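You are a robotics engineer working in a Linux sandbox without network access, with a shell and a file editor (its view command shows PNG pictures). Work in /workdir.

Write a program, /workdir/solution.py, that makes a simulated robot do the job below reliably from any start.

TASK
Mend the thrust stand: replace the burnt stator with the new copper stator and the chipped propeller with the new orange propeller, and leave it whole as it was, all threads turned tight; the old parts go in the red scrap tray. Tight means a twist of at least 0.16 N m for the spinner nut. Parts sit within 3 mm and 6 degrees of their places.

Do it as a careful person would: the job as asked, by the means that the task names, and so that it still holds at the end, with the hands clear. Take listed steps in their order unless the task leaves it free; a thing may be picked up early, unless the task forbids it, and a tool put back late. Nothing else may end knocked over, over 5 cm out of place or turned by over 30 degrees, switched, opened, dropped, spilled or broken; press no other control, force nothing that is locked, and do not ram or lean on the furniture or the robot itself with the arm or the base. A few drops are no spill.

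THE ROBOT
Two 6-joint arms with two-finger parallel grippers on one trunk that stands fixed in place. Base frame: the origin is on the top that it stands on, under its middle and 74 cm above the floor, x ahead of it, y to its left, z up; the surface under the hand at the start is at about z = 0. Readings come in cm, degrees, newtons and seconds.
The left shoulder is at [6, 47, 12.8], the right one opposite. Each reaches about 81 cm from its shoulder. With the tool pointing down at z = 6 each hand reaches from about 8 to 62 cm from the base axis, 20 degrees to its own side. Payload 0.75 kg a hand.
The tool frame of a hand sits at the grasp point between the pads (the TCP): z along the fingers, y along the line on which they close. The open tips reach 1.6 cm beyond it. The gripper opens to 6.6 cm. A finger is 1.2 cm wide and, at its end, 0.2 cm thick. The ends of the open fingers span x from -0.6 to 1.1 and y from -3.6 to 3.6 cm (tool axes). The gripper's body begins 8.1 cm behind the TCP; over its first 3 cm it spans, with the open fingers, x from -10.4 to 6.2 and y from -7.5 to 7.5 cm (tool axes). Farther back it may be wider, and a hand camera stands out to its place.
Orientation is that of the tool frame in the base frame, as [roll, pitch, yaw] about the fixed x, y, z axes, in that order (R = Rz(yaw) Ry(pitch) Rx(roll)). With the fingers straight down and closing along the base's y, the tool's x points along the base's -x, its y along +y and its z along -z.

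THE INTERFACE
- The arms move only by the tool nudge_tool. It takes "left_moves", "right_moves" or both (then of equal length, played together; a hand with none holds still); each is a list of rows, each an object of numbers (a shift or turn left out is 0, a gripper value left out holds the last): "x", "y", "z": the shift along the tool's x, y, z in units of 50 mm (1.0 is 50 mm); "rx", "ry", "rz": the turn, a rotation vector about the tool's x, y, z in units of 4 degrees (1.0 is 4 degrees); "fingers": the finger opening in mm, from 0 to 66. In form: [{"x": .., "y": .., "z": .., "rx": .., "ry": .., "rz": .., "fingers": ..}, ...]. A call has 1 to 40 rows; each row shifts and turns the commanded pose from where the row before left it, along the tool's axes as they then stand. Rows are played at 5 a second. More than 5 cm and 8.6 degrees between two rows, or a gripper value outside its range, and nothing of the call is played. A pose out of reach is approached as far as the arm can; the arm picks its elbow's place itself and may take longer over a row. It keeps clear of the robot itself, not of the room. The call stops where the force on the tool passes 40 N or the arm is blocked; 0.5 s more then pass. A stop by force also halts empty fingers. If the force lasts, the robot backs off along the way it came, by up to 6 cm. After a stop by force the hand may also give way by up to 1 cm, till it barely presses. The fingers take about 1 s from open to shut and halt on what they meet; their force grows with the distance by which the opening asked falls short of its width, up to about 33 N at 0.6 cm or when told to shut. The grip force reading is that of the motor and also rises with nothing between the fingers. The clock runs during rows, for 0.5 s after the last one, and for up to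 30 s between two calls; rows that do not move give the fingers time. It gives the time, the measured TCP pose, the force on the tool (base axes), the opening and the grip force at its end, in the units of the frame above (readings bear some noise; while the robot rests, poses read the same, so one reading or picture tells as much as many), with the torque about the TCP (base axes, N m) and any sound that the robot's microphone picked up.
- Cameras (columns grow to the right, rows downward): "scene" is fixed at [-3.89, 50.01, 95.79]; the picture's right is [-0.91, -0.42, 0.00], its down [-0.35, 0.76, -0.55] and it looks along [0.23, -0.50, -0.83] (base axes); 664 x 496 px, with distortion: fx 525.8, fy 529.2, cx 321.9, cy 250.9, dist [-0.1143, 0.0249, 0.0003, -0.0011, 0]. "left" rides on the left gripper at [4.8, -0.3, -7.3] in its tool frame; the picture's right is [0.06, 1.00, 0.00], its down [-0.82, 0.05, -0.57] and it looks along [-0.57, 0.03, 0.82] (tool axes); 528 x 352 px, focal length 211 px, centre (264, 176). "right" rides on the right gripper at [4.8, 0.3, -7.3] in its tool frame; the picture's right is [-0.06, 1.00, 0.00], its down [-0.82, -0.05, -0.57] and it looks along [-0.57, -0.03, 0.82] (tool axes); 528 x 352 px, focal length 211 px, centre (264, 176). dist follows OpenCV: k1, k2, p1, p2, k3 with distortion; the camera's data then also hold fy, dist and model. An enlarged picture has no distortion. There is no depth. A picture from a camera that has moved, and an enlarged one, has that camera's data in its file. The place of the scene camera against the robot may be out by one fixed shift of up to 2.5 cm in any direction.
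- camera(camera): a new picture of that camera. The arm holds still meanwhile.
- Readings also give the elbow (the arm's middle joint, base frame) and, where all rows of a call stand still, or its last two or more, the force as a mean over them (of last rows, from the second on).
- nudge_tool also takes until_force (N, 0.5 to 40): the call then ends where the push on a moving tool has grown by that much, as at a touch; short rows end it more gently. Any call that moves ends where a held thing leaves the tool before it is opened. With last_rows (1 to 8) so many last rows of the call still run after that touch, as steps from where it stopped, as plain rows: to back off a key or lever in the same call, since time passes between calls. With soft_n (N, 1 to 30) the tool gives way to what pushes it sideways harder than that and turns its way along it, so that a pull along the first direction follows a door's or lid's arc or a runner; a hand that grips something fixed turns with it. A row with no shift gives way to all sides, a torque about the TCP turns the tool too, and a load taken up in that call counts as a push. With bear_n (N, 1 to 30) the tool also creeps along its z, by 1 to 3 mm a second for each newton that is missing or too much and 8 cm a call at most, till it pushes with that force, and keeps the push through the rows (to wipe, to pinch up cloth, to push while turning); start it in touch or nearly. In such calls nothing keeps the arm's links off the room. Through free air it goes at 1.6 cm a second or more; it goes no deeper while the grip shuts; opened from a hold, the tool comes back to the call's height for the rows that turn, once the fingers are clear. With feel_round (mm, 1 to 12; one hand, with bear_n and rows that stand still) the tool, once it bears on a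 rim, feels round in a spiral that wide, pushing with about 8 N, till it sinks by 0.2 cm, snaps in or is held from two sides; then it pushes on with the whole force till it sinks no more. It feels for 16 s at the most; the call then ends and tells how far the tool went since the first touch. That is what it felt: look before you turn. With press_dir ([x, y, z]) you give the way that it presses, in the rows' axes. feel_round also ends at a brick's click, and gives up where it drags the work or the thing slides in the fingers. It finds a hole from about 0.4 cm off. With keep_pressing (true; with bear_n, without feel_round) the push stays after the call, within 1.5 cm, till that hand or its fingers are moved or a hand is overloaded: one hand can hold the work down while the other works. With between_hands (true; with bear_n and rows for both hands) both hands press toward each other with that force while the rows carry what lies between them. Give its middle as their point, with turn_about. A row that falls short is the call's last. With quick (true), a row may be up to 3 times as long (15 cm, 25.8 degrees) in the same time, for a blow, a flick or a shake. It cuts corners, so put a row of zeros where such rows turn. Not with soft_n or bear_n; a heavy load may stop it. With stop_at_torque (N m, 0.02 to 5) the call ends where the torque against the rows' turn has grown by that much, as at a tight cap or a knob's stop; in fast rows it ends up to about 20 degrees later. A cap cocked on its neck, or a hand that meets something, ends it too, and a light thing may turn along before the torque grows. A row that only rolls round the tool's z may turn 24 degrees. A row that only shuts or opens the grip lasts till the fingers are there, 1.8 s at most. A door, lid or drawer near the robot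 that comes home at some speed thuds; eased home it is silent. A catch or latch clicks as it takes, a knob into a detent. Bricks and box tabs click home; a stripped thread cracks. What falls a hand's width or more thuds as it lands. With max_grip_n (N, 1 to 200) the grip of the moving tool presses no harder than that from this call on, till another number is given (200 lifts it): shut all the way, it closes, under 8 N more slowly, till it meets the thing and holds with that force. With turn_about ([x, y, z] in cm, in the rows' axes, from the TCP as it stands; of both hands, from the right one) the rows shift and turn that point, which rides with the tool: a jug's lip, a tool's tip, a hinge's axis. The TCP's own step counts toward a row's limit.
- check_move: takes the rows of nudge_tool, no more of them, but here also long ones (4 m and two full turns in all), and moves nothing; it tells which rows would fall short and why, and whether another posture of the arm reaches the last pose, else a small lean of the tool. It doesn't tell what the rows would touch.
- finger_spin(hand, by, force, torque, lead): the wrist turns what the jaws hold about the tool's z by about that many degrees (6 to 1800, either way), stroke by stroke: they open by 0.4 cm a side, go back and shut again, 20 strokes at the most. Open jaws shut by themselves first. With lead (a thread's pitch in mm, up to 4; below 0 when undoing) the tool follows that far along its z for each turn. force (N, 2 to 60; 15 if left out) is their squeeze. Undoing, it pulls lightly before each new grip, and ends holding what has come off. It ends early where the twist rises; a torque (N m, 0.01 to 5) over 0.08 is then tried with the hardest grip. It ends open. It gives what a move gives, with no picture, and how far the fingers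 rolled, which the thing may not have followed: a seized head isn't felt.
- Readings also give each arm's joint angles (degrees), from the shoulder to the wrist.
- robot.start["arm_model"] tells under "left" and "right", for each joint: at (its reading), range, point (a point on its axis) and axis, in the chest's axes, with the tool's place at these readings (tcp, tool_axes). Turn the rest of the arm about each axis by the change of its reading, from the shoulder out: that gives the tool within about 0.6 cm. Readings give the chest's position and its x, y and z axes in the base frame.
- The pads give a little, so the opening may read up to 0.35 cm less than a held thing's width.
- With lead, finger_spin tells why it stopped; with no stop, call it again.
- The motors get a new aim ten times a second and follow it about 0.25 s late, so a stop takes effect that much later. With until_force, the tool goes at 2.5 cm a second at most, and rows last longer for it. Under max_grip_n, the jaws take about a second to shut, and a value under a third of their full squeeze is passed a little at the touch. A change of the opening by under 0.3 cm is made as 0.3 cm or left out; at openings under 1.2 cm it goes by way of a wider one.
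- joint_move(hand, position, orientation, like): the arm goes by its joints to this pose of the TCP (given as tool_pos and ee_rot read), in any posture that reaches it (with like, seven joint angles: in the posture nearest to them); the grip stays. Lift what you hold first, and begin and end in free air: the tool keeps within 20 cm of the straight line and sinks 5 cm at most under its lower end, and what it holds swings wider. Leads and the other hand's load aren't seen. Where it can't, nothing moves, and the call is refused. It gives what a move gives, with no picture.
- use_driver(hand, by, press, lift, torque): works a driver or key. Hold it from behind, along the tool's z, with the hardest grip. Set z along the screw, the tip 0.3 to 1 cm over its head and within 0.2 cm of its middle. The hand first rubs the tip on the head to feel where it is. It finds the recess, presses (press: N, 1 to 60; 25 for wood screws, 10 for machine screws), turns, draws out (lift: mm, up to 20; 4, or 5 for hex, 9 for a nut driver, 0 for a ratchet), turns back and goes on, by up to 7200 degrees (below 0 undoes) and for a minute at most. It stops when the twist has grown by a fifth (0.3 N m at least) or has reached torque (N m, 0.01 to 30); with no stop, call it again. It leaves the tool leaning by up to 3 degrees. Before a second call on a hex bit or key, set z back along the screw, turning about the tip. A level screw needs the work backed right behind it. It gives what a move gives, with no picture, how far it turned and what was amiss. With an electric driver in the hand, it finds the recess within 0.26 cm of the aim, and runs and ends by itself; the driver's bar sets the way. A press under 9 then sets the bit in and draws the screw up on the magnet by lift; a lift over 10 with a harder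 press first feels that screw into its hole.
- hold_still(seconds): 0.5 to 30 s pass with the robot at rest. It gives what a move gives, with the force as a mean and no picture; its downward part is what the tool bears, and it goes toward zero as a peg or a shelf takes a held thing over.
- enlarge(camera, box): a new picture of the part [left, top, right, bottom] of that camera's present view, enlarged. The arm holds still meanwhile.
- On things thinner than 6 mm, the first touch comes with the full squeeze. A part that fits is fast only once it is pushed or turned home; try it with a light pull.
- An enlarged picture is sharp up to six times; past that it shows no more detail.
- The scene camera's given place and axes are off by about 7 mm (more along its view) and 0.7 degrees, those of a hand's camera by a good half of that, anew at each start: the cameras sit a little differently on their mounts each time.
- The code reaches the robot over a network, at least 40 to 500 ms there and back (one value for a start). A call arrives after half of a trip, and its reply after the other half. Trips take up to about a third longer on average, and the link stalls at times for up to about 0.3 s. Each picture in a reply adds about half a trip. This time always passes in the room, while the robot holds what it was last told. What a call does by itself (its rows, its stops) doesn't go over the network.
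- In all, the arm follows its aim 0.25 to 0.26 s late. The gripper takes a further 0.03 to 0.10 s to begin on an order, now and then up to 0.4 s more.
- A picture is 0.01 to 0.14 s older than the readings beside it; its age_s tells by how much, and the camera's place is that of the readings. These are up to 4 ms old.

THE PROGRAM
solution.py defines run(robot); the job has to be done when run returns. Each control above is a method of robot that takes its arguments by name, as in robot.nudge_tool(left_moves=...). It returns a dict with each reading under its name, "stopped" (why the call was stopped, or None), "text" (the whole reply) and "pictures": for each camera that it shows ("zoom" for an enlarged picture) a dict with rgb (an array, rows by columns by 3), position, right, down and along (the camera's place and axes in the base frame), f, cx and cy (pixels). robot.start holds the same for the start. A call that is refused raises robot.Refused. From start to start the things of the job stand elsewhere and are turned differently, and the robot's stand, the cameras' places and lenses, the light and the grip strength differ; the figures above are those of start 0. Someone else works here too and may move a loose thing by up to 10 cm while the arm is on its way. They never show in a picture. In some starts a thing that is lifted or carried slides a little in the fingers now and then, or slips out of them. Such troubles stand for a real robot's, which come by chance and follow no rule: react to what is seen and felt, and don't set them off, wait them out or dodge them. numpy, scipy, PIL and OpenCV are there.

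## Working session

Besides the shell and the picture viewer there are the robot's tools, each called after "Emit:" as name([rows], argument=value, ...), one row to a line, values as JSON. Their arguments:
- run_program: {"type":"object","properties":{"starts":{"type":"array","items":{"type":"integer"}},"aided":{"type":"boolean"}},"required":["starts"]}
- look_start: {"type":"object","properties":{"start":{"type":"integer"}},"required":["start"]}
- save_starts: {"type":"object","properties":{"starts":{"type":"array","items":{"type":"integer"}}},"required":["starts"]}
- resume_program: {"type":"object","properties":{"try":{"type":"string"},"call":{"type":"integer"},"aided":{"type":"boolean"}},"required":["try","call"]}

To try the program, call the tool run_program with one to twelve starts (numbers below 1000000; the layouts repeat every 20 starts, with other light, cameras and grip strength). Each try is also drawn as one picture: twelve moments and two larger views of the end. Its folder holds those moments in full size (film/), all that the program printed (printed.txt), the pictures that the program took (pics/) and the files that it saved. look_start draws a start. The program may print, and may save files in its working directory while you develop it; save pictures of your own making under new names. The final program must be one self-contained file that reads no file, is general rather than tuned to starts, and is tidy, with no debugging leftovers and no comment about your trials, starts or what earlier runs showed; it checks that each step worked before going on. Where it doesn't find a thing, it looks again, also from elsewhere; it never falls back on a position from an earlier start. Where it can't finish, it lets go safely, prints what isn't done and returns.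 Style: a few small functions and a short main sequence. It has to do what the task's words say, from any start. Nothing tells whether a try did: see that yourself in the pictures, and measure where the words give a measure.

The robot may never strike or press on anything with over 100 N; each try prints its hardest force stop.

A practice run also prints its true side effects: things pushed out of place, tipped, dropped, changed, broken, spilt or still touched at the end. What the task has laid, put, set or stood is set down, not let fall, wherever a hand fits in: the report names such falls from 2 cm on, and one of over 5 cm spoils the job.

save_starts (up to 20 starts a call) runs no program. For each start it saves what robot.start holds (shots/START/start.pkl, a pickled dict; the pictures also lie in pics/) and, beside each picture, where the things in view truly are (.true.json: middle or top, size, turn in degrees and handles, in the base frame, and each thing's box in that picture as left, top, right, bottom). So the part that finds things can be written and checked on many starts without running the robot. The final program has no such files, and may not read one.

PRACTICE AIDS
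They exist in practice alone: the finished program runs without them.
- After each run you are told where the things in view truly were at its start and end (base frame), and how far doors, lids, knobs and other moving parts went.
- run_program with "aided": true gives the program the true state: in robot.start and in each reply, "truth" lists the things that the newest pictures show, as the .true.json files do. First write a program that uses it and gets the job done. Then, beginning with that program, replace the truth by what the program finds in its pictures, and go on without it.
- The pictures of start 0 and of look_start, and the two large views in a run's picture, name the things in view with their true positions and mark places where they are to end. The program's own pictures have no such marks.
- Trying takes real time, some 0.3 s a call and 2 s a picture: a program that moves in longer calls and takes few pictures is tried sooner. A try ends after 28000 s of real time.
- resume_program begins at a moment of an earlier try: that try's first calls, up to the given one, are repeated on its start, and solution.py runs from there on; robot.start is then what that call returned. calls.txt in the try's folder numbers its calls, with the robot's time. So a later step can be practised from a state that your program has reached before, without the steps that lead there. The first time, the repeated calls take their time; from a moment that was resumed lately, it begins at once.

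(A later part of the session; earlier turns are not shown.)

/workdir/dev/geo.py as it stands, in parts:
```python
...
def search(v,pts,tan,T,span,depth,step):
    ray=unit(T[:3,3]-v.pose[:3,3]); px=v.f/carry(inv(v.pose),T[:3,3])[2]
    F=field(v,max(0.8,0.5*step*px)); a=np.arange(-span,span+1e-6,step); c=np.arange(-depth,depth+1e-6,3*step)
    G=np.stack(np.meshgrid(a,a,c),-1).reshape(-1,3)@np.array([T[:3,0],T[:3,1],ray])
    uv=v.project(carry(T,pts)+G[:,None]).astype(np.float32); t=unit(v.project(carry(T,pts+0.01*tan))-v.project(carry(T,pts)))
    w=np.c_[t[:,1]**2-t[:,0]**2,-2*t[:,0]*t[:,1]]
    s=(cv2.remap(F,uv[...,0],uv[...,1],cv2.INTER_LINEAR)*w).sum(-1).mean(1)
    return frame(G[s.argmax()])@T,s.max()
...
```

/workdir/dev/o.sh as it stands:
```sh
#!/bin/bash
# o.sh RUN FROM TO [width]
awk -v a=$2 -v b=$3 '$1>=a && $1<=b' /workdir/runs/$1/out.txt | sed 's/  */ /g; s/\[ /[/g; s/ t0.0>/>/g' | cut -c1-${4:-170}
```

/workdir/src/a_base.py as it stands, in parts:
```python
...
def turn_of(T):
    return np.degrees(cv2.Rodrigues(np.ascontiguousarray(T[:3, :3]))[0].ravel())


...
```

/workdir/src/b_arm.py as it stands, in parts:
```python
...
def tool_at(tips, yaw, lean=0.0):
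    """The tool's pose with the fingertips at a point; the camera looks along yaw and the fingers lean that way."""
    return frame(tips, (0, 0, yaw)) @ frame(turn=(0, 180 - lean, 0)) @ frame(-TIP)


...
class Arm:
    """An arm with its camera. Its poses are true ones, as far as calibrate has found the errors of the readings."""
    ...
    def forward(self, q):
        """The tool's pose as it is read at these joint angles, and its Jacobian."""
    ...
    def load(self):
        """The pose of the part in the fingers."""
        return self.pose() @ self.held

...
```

```bash
cd /workdir && dev/o.sh 017_start113 60 296 200 | grep -E "plan|calib|free_spot"; cat > /tmp/a.py <<'EOF'
import pickle,numpy as np
np.set_printoptions(suppress=True,linewidth=200,precision=1)
for run,side,a,b in (('017_start113','right',308,318),('017_start114','right',452,472),('017_start114','right',491,506)):
    L=pickle.load(open('runs/%s/log.pkl'%run,'rb'))
    for i in range(a,min(b,len(L))):
        n,k,r=L[i]
        if n=='nudge_tool': print(i,len(k[side+'_moves']),r[side+'_tool_pos'],r[side+'_joint angles'],'elbow',r[side+'_elbow'],r[side+'_force'],(r['stopped'] or '')[:40], [l for l in r['text'].split('\n') if 'short' in l or 'reach' in l or 'limit' in l][:1])
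    print()
EOF
python3 /tmp/a.py
```

```text
 73 calibrate right False -> None <[35.67 2.10 0.00] 0.2> views 8 err [-0.84 -0.24 -0.14 3.84 1.13 -2.78 1.16 -0.59 -0.15 0.19 0.09 -0.06 0.18 0.09 -0.01]
 164 > set_down free_spot t=
 164 free_spot spinner nut -> <[22.00 2.00 0.00] 0.0> 
 176 free_spot red prop washer -> <[21.50 10.50 0.00] 0.0> 
 176 plan red prop washer <[21.50 10.50 0.00] 0.0> (left, right) -> (left, <[0.00 0.25 1.85] 90.0>) 
 188 > set_down free_spot t=
 188 free_spot red prop washer -> <[21.50 10.50 0.00] 0.0> 
 200 plan chipped propeller <[30.55 32.48 0.40] 100.0> (left, right) -> (left, <[0.25 0.00 2.00] -0.0>) 
 224 free_spot knurled drive hub -> <[20.00 19.50 0.00] 0.0> 
 224 plan knurled drive hub <[20.00 19.50 0.00] 0.0> (left, right) -> (left, <[-0.22 0.12 1.95] 150.0>) 
 235 > set_down free_spot t=
 235 free_spot knurled drive hub -> <[20.00 19.50 0.00] 0.0> 
 246 free_spot motor bell -> <[13.00 13.50 0.00] 0.0> 
 246 plan motor bell <[13.00 13.50 0.00] 0.0> (left, right) -> (left, <[-0.22 0.12 3.25] 150.0>) 
 262 > set_down free_spot t=
 262 free_spot motor bell -> <[13.00 13.50 0.00] 0.0> 
 273 plan burnt stator <[35.96 33.43 0.40] 100.0> (left, right) -> (left, <[-0.22 0.12 2.65] 150.0>) 
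 294 plan new copper stator <[35.67 2.10 6.60] 0.2> (left, right) -> (right, <[-0.02 0.03 2.76] -60.0 t10.0>) 
308 5 [37.94, -31.55, 4.75] [32.9, 8.9, 0.0, 116.4, -15.6, 55.2, 101.0] elbow [14.78, -41.3, 41.5] [0.8, -0.1, -5.9]  []
310 8 [38.1, -31.77, 20.13] [32.8, -1.1, 0.0, 97.4, -13.4, 83.7, 95.1] elbow [10.5, -44.09, 42.9] [0.4, 0.7, -6.6]  []
311 24 [32.49, 3.17, 19.69] [64.0, 43.1, 0.0, 30.1, -5.3, 97.7, 5.4] elbow [16.88, -24.69, 30.68] [-7.4, -14.2, -7.8]  []
312 3 [32.78, 4.55, 15.65] [64.1, 51.4, 0.0, 22.0, -4.4, 100.4, 5.3] elbow [17.91, -22.6, 26.9] [-3.0, -6.6, -2.4]  []
315 3 [31.43, 2.15, 19.94] [64.2, 40.1, 0.0, 34.9, -4.3, 97.9, 5.5] elbow [16.41, -25.49, 31.88] [7.1, 15.8, 3.1]  []
316 25 [33.29, -2.3, 20.56] [62.8, 42.8, 0.0, 28.9, -11.8, 110.9, 121.5] elbow [17.32, -25.01, 30.81] [-2.8, -4.4, -2.4]  []

452 9 [20.21, -40.03, 4.54] [34.8, -22.5, 0.0, 150.6, -8.1, 57.9, -33.0] elbow [1.1, -50.39, 42.8] [0.2, 0.3, 2.7]  []
455 2 [20.18, -40.03, 4.43] [34.8, -22.4, 0.0, 150.8, -8.1, 57.6, -33.0] elbow [1.1, -50.39, 42.8] [0.7, -0.3, 4.4]  ["right hand out of reach, approached as far as the arm can: row 1 (row 1: the arm would meet the robot's body; short by 1.1 cm and 0.0 degrees)"]
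458 4 [19.99, -40.22, 4.48] [34.8, -22.4, 0.0, 150.8, -8.1, 58.3, -33.0] elbow [1.1, -50.39, 42.8] [0.9, 1.1, -0.6]  ["right hand out of reach, approached as far as the arm can: row 1 (row 1: the arm would meet the robot's body; short by 0.5 cm and 1.0 degrees)"]
459 26 [19.97, -40.24, 4.48] [34.8, -22.4, 0.0, 150.8, -8.1, 58.4, -33.0] elbow [1.1, -50.39, 42.8] [0.5, 0.4, -0.8]  ["right hand out of reach, approached as far as the arm can: row 1 (row 1: the arm would meet the robot's body; short by 1.4 cm and 2.0 degrees)"]
460 17 [19.27, -41.03, 5.99] [34.5, -23.7, 0.0, 148.7, -8.2, 65.8, -33.2] elbow [0.62, -50.71, 42.69] [0.6, -0.6, -3.3]  []
461 22 [20.33, -40.03, 5.67] [35.0, -29.1, 0.0, 152.2, -8.6, 57.2, -32.1] elbow [-1.7, -52.39, 41.91] [0.5, -0.3, 4.0]  []
462 19 [19.95, -40.28, 6.35] [35.0, -32.2, 0.0, 152.6, -8.4, 58.9, -31.9] elbow [-2.99, -53.3, 41.39] [-0.2, -1.1, 3.5]  []
463 22 [19.47, -40.86, 7.83] [35.2, -38.1, 0.0, 152.7, -8.8, 62.5, -31.3] elbow [-5.31, -55.0, 40.09] [-0.9, -1.0, 2.5]  []
464 31 [18.04, -42.17, 11.2] [35.6, -50.5, 0.0, 151.5, -9.3, 71.9, -31.1] elbow [-9.79, -58.31, 36.5] [1.3, 1.9, 3.0] stopped in row 4 (right hand): the arm w []
465 40 [18.04, -42.07, 10.56] [36.1, -48.9, 0.0, 152.1, -9.4, 71.0, -30.5] elbow [-9.11, -57.99, 37.01] [-1.5, -2.3, 3.3]  ["right hand out of reach, approached as far as the arm can: row 12 (row 12: the arm would meet the robot's body; short by 0.3 cm and 0.0 degrees)"]
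466 8 [18.88, -41.5, 9.26] [34.8, -42.9, 0.0, 152.1, -8.9, 66.9, -31.7] elbow [-7.19, -56.21, 38.81] [-3.4, -2.8, -1.7]  []
467 39 [17.64, -42.57, 11.57] [35.3, -50.8, 0.0, 150.7, -9.3, 74.5, -30.7] elbow [-9.91, -58.3, 36.4] [-0.3, -3.8, 1.8] stopped in row 3 (right hand): the arm w []
468 40 [17.61, -42.35, 10.46] [36.3, -48.5, 0.0, 152.0, -9.5, 72.5, -30.2] elbow [-8.89, -58.0, 37.08] [-0.8, -1.3, 2.0]  []
469 11 [18.0, -42.15, 10.15] [36.0, -46.6, 0.0, 151.9, -9.5, 71.2, -30.3] elbow [-8.28, -57.41, 37.69] [-4.9, -2.6, -0.8]  []
470 40 [17.22, -42.73, 11.07] [36.3, -49.6, 0.0, 151.2, -9.5, 75.2, -29.9] elbow [-9.31, -58.21, 36.79] [-0.2, -2.7, 1.5] stopped in row 3 (right hand): the arm w []
471 2 [17.25, -42.69, 11.06] [36.3, -49.6, 0.0, 151.2, -9.5, 75.0, -29.9] elbow [-9.31, -58.21, 36.79] [0.5, -0.3, 2.0]  []

492 2 [20.19, -40.05, 4.65] [34.4, -23.4, 0.0, 150.9, -7.8, 57.7, -32.6] elbow [0.71, -50.6, 42.7] [-0.4, 2.0, 4.7]  ["right hand out of reach, approached as far as the arm can: row 1 (row 1: the arm would meet the robot's body; short by 1.2 cm and 1.0 degrees)"]
495 5 [19.84, -40.32, 4.68] [34.4, -23.4, 0.0, 151.0, -7.8, 58.8, -32.4] elbow [0.71, -50.6, 42.7] [1.3, 1.5, -2.9]  ["right hand out of reach, approached as far as the arm can: row 1 (row 1: the arm would meet the robot's body; short by 0.7 cm and 0.0 degrees)"]
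496 28 [19.83, -40.33, 4.69] [34.4, -23.4, 0.0, 151.0, -7.8, 58.9, -32.4] elbow [0.71, -50.6, 42.7] [1.8, 1.1, -1.9]  ["right hand out of reach, approached as far as the arm can: row 1 (row 1: the arm would meet the robot's body; short by 1.7 cm and 2.0 degrees)"]
497 14 [19.73, -40.39, 4.74] [34.4, -23.5, 0.0, 150.9, -7.7, 59.3, -32.4] elbow [0.6, -50.69, 42.7] [2.5, 1.6, -3.2]  ["right hand out of reach, approached as far as the arm can: row 1 (row 1: the arm would meet the robot's body; short by 1.9 cm and 2.0 degrees)"]
498 15 [19.73, -40.39, 4.75] [34.4, -23.5, 0.0, 150.9, -7.7, 59.3, -32.4] elbow [0.6, -50.69, 42.7] [3.4, 1.4, -3.2]  ["right hand out of reach, approached as far as the arm can: row 1 (row 1: the arm would meet the robot's body; short by 2.3 cm and 2.0 degrees)"]
499 15 [19.73, -40.39, 4.75] [34.4, -23.5, 0.0, 150.9, -7.7, 59.3, -32.4] elbow [0.6, -50.69, 42.7] [2.7, 1.2, -3.2]  ["right hand out of reach, approached as far as the arm can: row 1 (row 1: the arm would meet the robot's body; short by 2.1 cm and 2.0 degrees)"]
500 15 [19.73, -40.39, 4.76] [34.4, -23.5, 0.0, 150.9, -7.7, 59.3, -32.4] elbow [0.6, -50.69, 42.7] [2.5, 1.6, -3.2]  ["right hand out of reach, approached as far as the arm can: row 1 (row 1: the arm would meet the robot's body; short by 2.1 cm and 2.0 degrees)"]
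501 15 [19.73, -40.38, 4.76] [34.4, -23.5, 0.0, 150.9, -7.7, 59.4, -32.4] elbow [0.6, -50.69, 42.7] [3.0, 2.1, -3.1]  ["right hand out of reach, approached as far as the arm can: row 1 (row 1: the arm would meet the robot's body; short by 2.2 cm and 2.0 degrees)"]
502 15 [19.73, -40.38, 4.77] [34.4, -23.6, 0.0, 150.9, -7.7, 59.4, -32.4] elbow [0.6, -50.69, 42.7] [2.0, 1.3, -3.4]  ["right hand out of reach, approached as far as the arm can: row 1 (row 1: the arm would meet the robot's body; short by 2.1 cm and 2.0 degrees)"]
503 15 [19.73, -40.38, 4.77] [34.4, -23.6, 0.0, 150.9, -7.7, 59.4, -32.4] elbow [0.6, -50.69, 42.7] [2.7, 1.2, -2.8]  ["right hand out of reach, approached as far as the arm can: row 1 (row 1: the arm would meet the robot's body; short by 2.1 cm and 2.0 degrees)"]
504 15 [19.73, -40.38, 4.78] [34.4, -23.6, 0.0, 150.9, -7.7, 59.4, -32.4] elbow [0.6, -50.69, 42.7] [2.9, 2.1, -1.6]  ["right hand out of reach, approached as far as the arm can: row 1 (row 1: the arm would meet the robot's body; short by 2.4 cm and 2.0 degrees)"]
505 15 [19.73, -40.38, 4.78] [34.4, -23.6, 0.0, 150.9, -7.7, 59.4, -32.4] elbow [0.6, -50.69, 42.7] [2.8, 1.7, -3.0]  ["right hand out of reach, approached as far as the arm can: row 1 (row 1: the arm would meet the robot's body; short by 2.2 cm and 2.0 degrees)"]
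```

View /workdir/runs/017_start114/film.png

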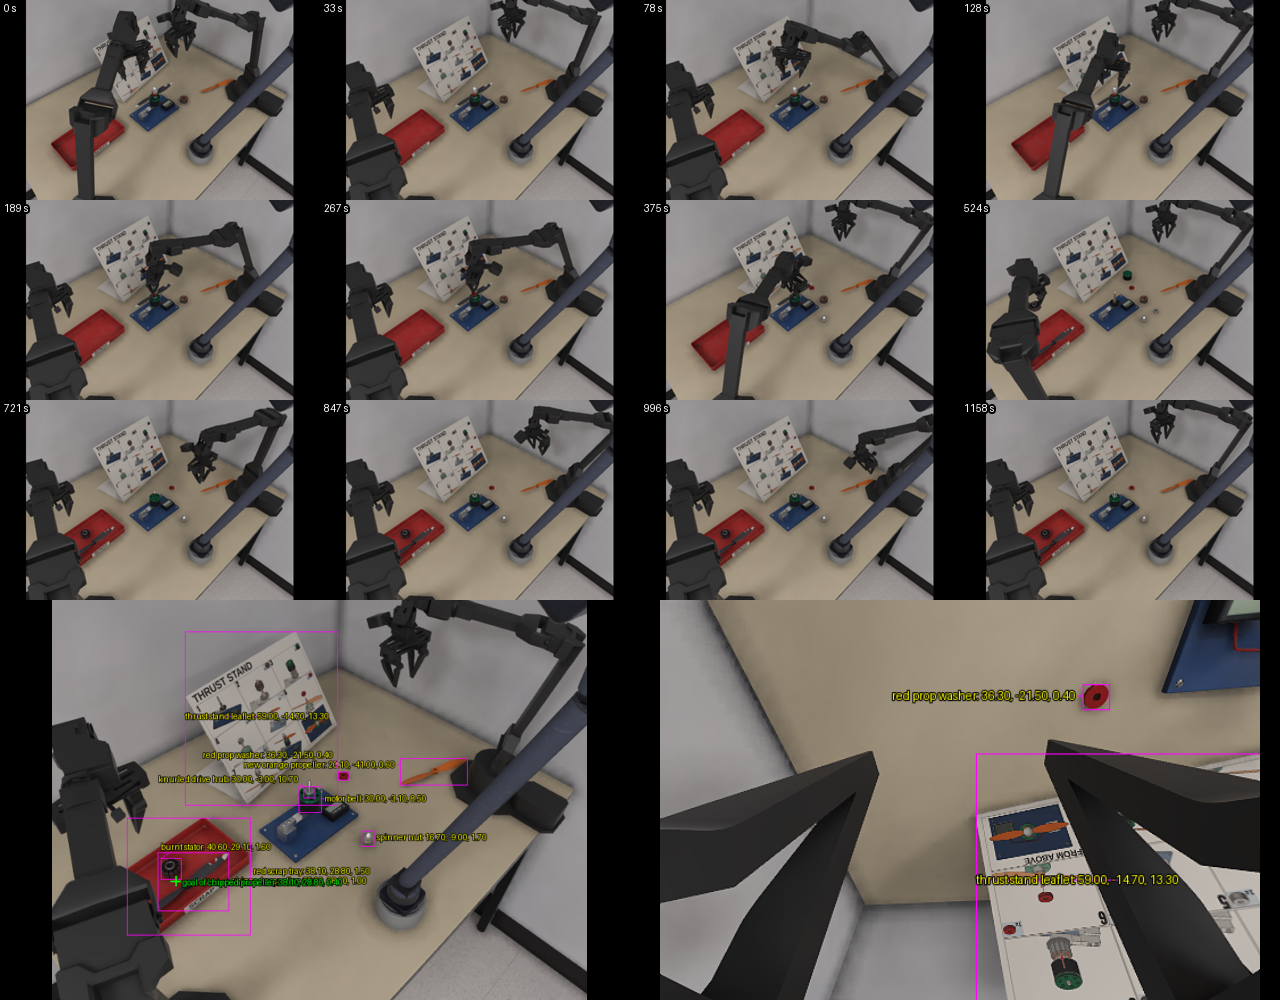

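```bash
cd /workdir && cat > dev/probe.py <<'EOF'

def run(robot):
    arm = Arm(robot, "right")
    def ask(poses):
        poses = [arm.forward(arm.aim)[0]] + poses
        steps = [inv(a) @ b for a, b in zip(poses, poses[1:])]
        rows = [dict(zip(("x", "y", "z", "rx", "ry", "rz"), np.r_[s[:3, 3] / 5, turn_of(s) / 4].tolist())) for s in steps]
        return robot.check_move(right_moves=rows)
    import re
    out = np.radians(23)
    at = lambda d, z, yaw, lean: tool_at((6 + d * np.cos(out), -47 + d * np.sin(out), z), 23 + yaw, lean)
    r = ask([at(30, 20, 0, 0), at(30, 0.5, 0, 0)]); print({k: v for k, v in r.items()})
    r = ask([at(30, 20, 0, 0), at(30, 0.5, 0, 0), at(10, 0.5, 0, 0)]); print({k: v for k, v in r.items()})
    for z in (0.5, 5):
        for lean in (-20, -10, 0, 10, 20):
            line = []
            for yaw in (-150, -120, -90, -60, -30, 0, 30, 60, 90, 120, 150):
                r = ask([at(30, 20, yaw / 2, 0), at(30, z, yaw, lean), at(8, z, yaw, lean)])
                m = re.search(r"row 3: ([^;]*); short by ([\d.]+)", r["text"])
                line.append("%.1f%s" % (8 + float(m.group(2)), "b" if "body" in m.group(1) else "j") if m else "?")
            print(z, lean, " ".join(line))
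    print(r["text"])
EOF
dev/build.sh src/a_base.py src/b_arm.py src/c_bench.py src/d_job.py dev/probe.py >/dev/null; cat dev/build.sh; cat src/*.py dev/probe.py > solution.py
```

```text
#!/bin/bash
cd /workdir; cat "$@" dev/wrap.py > solution.py
```

Emit:
run_program(starts=[114], aided=true)

```text
start 114: the program ran to its end; ended at 13 s after 112 calls; force stops 0; side effects: none; picture: runs/018_start114/film.png
truly, at the start (base frame, cm): new copper stator middle [25.3, -18.8, 1.2], turned 27.0 degrees; motor bell middle [30.0, -3.0, 8.5], turned -90.0 degrees; knurled drive hub middle [30.0, -3.0, 10.7], turned -90.0 degrees; new orange propeller middle [20.1, -41.0, 0.6], turned 73.0 degrees; red prop washer middle [30.0, -3.0, 12.8], turned -90.0 degrees; spinner nut middle [30.0, -3.0, 14.9], turned -90.0 degrees; burnt stator middle [30.0, -3.0, 7.8], turned -90.0 degrees; chipped propeller middle [30.0, -3.0, 11.9], turned -90.0 degrees; red scrap tray top [38.1, 28.8, 0.4], turned -86.0 degrees; red scrap tray middle [38.1, 28.8, 1.5], turned -86.0 degrees; thrust stand leaflet middle [59.0, -14.7, 13.3], turned -79.0 degrees
truly, at the end (base frame, cm): new copper stator middle [25.3, -18.8, 1.2], turned 27.0 degrees; motor bell middle [30.0, -3.0, 8.5], turned -90.0 degrees; knurled drive hub middle [30.0, -3.0, 10.7], turned -90.0 degrees; new orange propeller middle [20.1, -41.0, 0.6], turned 73.0 degrees; red prop washer middle [30.0, -3.0, 12.8], turned -90.0 degrees; spinner nut middle [30.0, -3.0, 14.9], turned -90.0 degrees; burnt stator middle [30.0, -3.0, 7.8], turned -90.0 degrees; chipped propeller middle [30.0, -3.0, 11.9], turned -90.0 degrees; red scrap tray top [38.1, 28.8, 0.4], turned -86.0 degrees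; red scrap tray middle [38.1, 28.8, 1.5], turned -86.0 degrees; thrust stand leaflet middle [59.0, -14.7, 13.3], turned -79.0 degrees
3 (row 3: the arm would meet the robot's body; short by 3.5 cm and 0.0 degrees; no clear posture reaches the last pose from here)", 'truth': [{'name': 'new copper stator', 'centre': [25.3, -18.8, 1.2], 'size': [4.2, 4.2, 2.4], 'yaw': 27.0, 'tilt': 0, 'foot_top_z': [0.0, 2.4]}, {'name': 'motor bell', 'centre': [30.0, -3.0, 8.5], 'size': [5.2, 5.2, 3.3], 'yaw': -90.0, 'tilt': 0, 'foot_top_z': [6.8, 10.1]}, {'name': 'knurled drive hub', 'centre': [30.0, -3.0, 10.7], 'size': [2.4, 2.4, 1.2], 'yaw': -90.0, 'tilt': 0, 'foot_top_z': [10.1, 11.3]}, {'name': 'new orange propeller', 'centre': [20.1, -41.0, 0.6], 'size': [22.8, 2.3, 1.1], 'yaw': 73.0, 'tilt': 0, 'foot_top_z': [0.0, 1.1]}, {'name': 'red prop washer', 'centre': [30.0, -3.0, 12.8], 'size': [2.8, 2.8, 0.7], 'yaw': -90.0, 'tilt': 0, 'foot_top_z': [12.4, 13.1]}, {'name': 'spinner nut', 'centre': [30.0, -3.0, 14.9], 'size': [2.8, 2.8, 3.4], 'yaw': -90.0, 'tilt': 0, 'foot_top_z': [13.2, 16.6]}, {'name': 'burnt stator', 'centre': [30.0, -3.0, 7.8], 'size': [4.2, 4.2, 2.4], 'yaw': -90.0, 'tilt': 0, 'foot_top_z': [6.6, 9.0]}, {'name': 'chipped propeller', 'centre': [30.0, -3.0, 11.9], 'size': [22.8, 2.3, 1.1], 'yaw': -90.0, 'tilt': 0, 'foot_top_z': [11.3, 12.4]}, {'name': 'red scrap tray', 'top': [38.1, 28.8, 0.4], 'size': [27.2, 16.2], 'yaw': -86.0}, {'name': 'red scrap tray', 'centre': [38.1, 28.8, 1.5], 'size': [28.0, 17.0, 3.0], 'yaw': -86.0, 'tilt': 0, 'foot_top_z': [0.0, 3.0]}, {'name': 'thrust stand leaflet', 'centre': [59.0, -14.7, 13.3], 'size': [42.0, 19.3, 26.5], 'yaw': -79.0, 'tilt': 0, 'foot_top_z': [0.0, 26.5]}], 'pictures': {}}
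0.5 -20 22.8b 18.6b 17.5b 15.8b 13.0b 11.2b 13.6b 16.4b 17.3b 20.5b 23.2b
0.5 -10 17.3b 18.3b 17.6b 17.0b 14.0b 12.3b 14.9b 17.5b 17.3b 18.9b 17.0b
0.5 0 16.5b 18.0b 17.6b 17.8b 15.3b 13.6b 16.2b 18.1b 17.3b 18.1b 15.5b
0.5 10 15.2b 17.3b 17.6b 18.4b 16.6b 15.5b 17.3b 18.7b 17.3b 17.4b 14.1b
0.5 20 13.7b 16.5b 17.6b 19.3b 18.7b 20.5b 18.4b 18.8b 17.2b 16.2b 13.0b
5 -20 16.5b 17.2b 15.9b 15.0b 13.1b 11.9b 13.8b 15.4b 16.2b 17.6b 15.7b
5 -10 15.6b 16.7b 16.1b 15.7b 13.1b 11.9b 14.0b 15.9b 16.1b 16.7b 14.7b
5 0 14.9b 16.2b 16.2b 16.2b 13.7b 12.3b 14.6b 16.3b 16.1b 16.3b 13.8b
5 10 14.1b 15.8b 16.2b 16.7b 14.3b 12.9b 15.1b 16.7b 16.0b 15.8b 13.3b
5 20 13.6b 15.4b 16.3b 17.2b 15.3b 13.6b 16.0b 17.2b 15.8b 15.2b 12.7b
right hand would fall short: row 3 (row 3: the arm would meet the robot's body; short by 4.7 cm and 0.0 degrees; no clear posture reaches the last pose from here)
```

```bash
cd /workdir && cat > dev/short.py <<'EOF'
import pickle,sys,re,glob
for d in sorted(sum((glob.glob('/workdir/runs/%s_*'%r) for r in sys.argv[1:]),[])):
    L=pickle.load(open(d+'/log.pkl','rb')); n=0
    for i,(name,k,r) in enumerate(L):
        for l in r.get('text','').split('\n'):
            if 'out of reach' in l and n<4:
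                side=l.split()[0]; n+=1
                print(d[-12:],i,len(k.get(side+'_moves',[])),r[side+'_tool_pos'],r[side+'_joint angles'],l.split('can:')[1][:120])
EOF
python3 dev/short.py 016 017 | cut -c1-230; dev/o.sh 017_start100 268 300 170 | head -24;  dev/o.sh 017_start100 455 475 170 | head -24
```

```text
016_start104 74 13 [2.79, -1.03, 23.85] [102.3, 22.4, 0.0, 59.5, -20.9, 94.8, 72.7]  row 12 (row 12: the arm would meet the robot's body; short by 0.9 cm and 0.0 degrees)
017_start104 73 13 [2.72, -0.9, 23.9] [102.5, 22.0, 0.0, 60.1, -21.1, 94.5, 73.6]  row 12 (row 12: the arm would meet the robot's body; short by 1.1 cm and 0.0 degrees)
017_start114 455 2 [20.18, -40.03, 4.43] [34.8, -22.4, 0.0, 150.8, -8.1, 57.6, -33.0]  row 1 (row 1: the arm would meet the robot's body; short by 1.1 cm and 0.0 degrees)
017_start114 458 4 [19.99, -40.22, 4.48] [34.8, -22.4, 0.0, 150.8, -8.1, 58.3, -33.0]  row 1 (row 1: the arm would meet the robot's body; short by 0.5 cm and 1.0 degrees)
017_start114 459 26 [19.97, -40.24, 4.48] [34.8, -22.4, 0.0, 150.8, -8.1, 58.4, -33.0]  row 1 (row 1: the arm would meet the robot's body; short by 1.4 cm and 2.0 degrees)
017_start114 465 40 [18.04, -42.07, 10.56] [36.1, -48.9, 0.0, 152.1, -9.4, 71.0, -30.5]  row 12 (row 12: the arm would meet the robot's body; short by 0.3 cm and 0.0 degrees)
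 269 sight_shaft burnt stator -> True score 0.46 d [0.03 0.18 -0.03]
 271 settle <[30.96 -7.58 9.40] -90.7 t20.0> -> None miss [-0.00 0.07 0.07] tilt 0.2 F [1.3, -1.9, -3.0]
 272 shut_on burnt stator -> None at <[30.93 -7.81 7.86] -90.9 t20.0> gap 4.09 F [1.2, -3.9, 0.0] M 0.02
 273 > find_again burnt stator t=490.6
 278 inspect burnt stator <[30.96 -7.91 6.57] -0.7> 0.500 0.500 -> <[30.92 -8.00 6.60] -0.7> score 0.58 truth [30.00 -8.00 6.60] yaw -88.0 tilt 0
 278 confirm_on_shaft burnt stator -> True 
 278 plan burnt stator <[42.00 26.00 0.40] 90.0> (left, right) -> (left, <[0.00 0.33 2.82] -90.0 t20.0>) 
 282 sight_shaft burnt stator -> True score 0.46 d [0.08 0.10 -0.10]
 284 settle <[31.02 -7.67 9.32] -90.7 t20.0> -> None miss [0.01 0.06 0.11] tilt 0.5 F [-0.6, 3.5, 1.5]
 285 shut_on burnt stator -> None at <[30.94 -7.92 7.59] -90.5 t19.7> gap 4.09 F [-5.7, 11.3, 0.3] M 0.0
 287 inspect burnt stator <[31.05 -8.08 14.90] -1.1 t0.3> 0.700 0.900 3.000 -> <[31.01 -8.04 15.09] -1.1 t0.6> score 0.65 truth [30.00 -8.10 15.20] yaw -88.0 tilt 0
 287 > set_down tray_spot t=
 290 still_free <[42.00 26.00 0.40] 90.0> -> True 
 293 inspect burnt stator <[41.86 25.75 4.69] 90.4 t0.1> 0.700 0.900 3.000 -> <[41.86 25.79 4.66] 90.4 t0.5> score 0.64 truth [40.60 25.90 4.80] yaw 3.0 tilt 1
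 295 settle <[41.63 25.99 3.23] 0.2 t19.7> 0.200 0.500 -> None miss [0.02 0.03 -0.10] tilt 0.1 F [0.8, 0.4, 2.6]
 298 inspect burnt stator <[42.00 26.00 0.40] 90.0> 1.200 -> <[42.06 26.05 0.20] 90.0> score 0.76 truth [40.80 26.10 0.40] yaw 3.0 tilt 0
 298 set_down -> True 
 298 > mount new copper stator t=
 298 plan new copper stator <[30.93 -8.09 6.60] -0.7> (left, right) -> (right, <[0.25 0.00 2.65] -0.0>) 
 455 shut_on red prop washer -> None at <[25.50 -26.81 0.52] -89.7 t20.9> gap 2.67 F [3.8, 3.6, 1.2] M 0.08
 457 inspect red prop washer <[25.42 -27.10 1.84] 0.0 t0.1> 0.700 0.900 3.000 -> <[25.40 -27.17 1.81] 0.0 t2.3> score 0.70 truth [24.60 -27.10 1.85] yaw -90.0 tilt 1
 457 > slide_on seat t=
 458 ! slide_on Lost('the red prop washer has slipped from the fingers')
 458 > find_again red prop washer t=781.3
 468 > find red prop washer (view, view, view) t=
 468 sightings red prop washer (view, view, view) <[25.15 -27.06 0.00] 0.0> -> [8] 
 471 inspect red prop washer <[24.50 -27.50 0.00] 0.0> 1.600 -> <[24.57 -27.31 -0.24] 0.0> score 0.65 truth [23.80 -27.20 0.05] yaw 134.0 tilt 0
 471 plan red prop washer <[30.93 -8.09 12.40] -0.7> (left, right) -> (right, <[-0.00 -0.53 1.88] -90.0 t10.0>) 
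 475 inspect red prop washer <[24.57 -27.31 -0.24] 0.0> 1.200 -> <[24.60 -27.28 -0.13] 0.0> score 0.72 truth [23.80 -27.20 0.05] yaw 134.0 tilt 0
```

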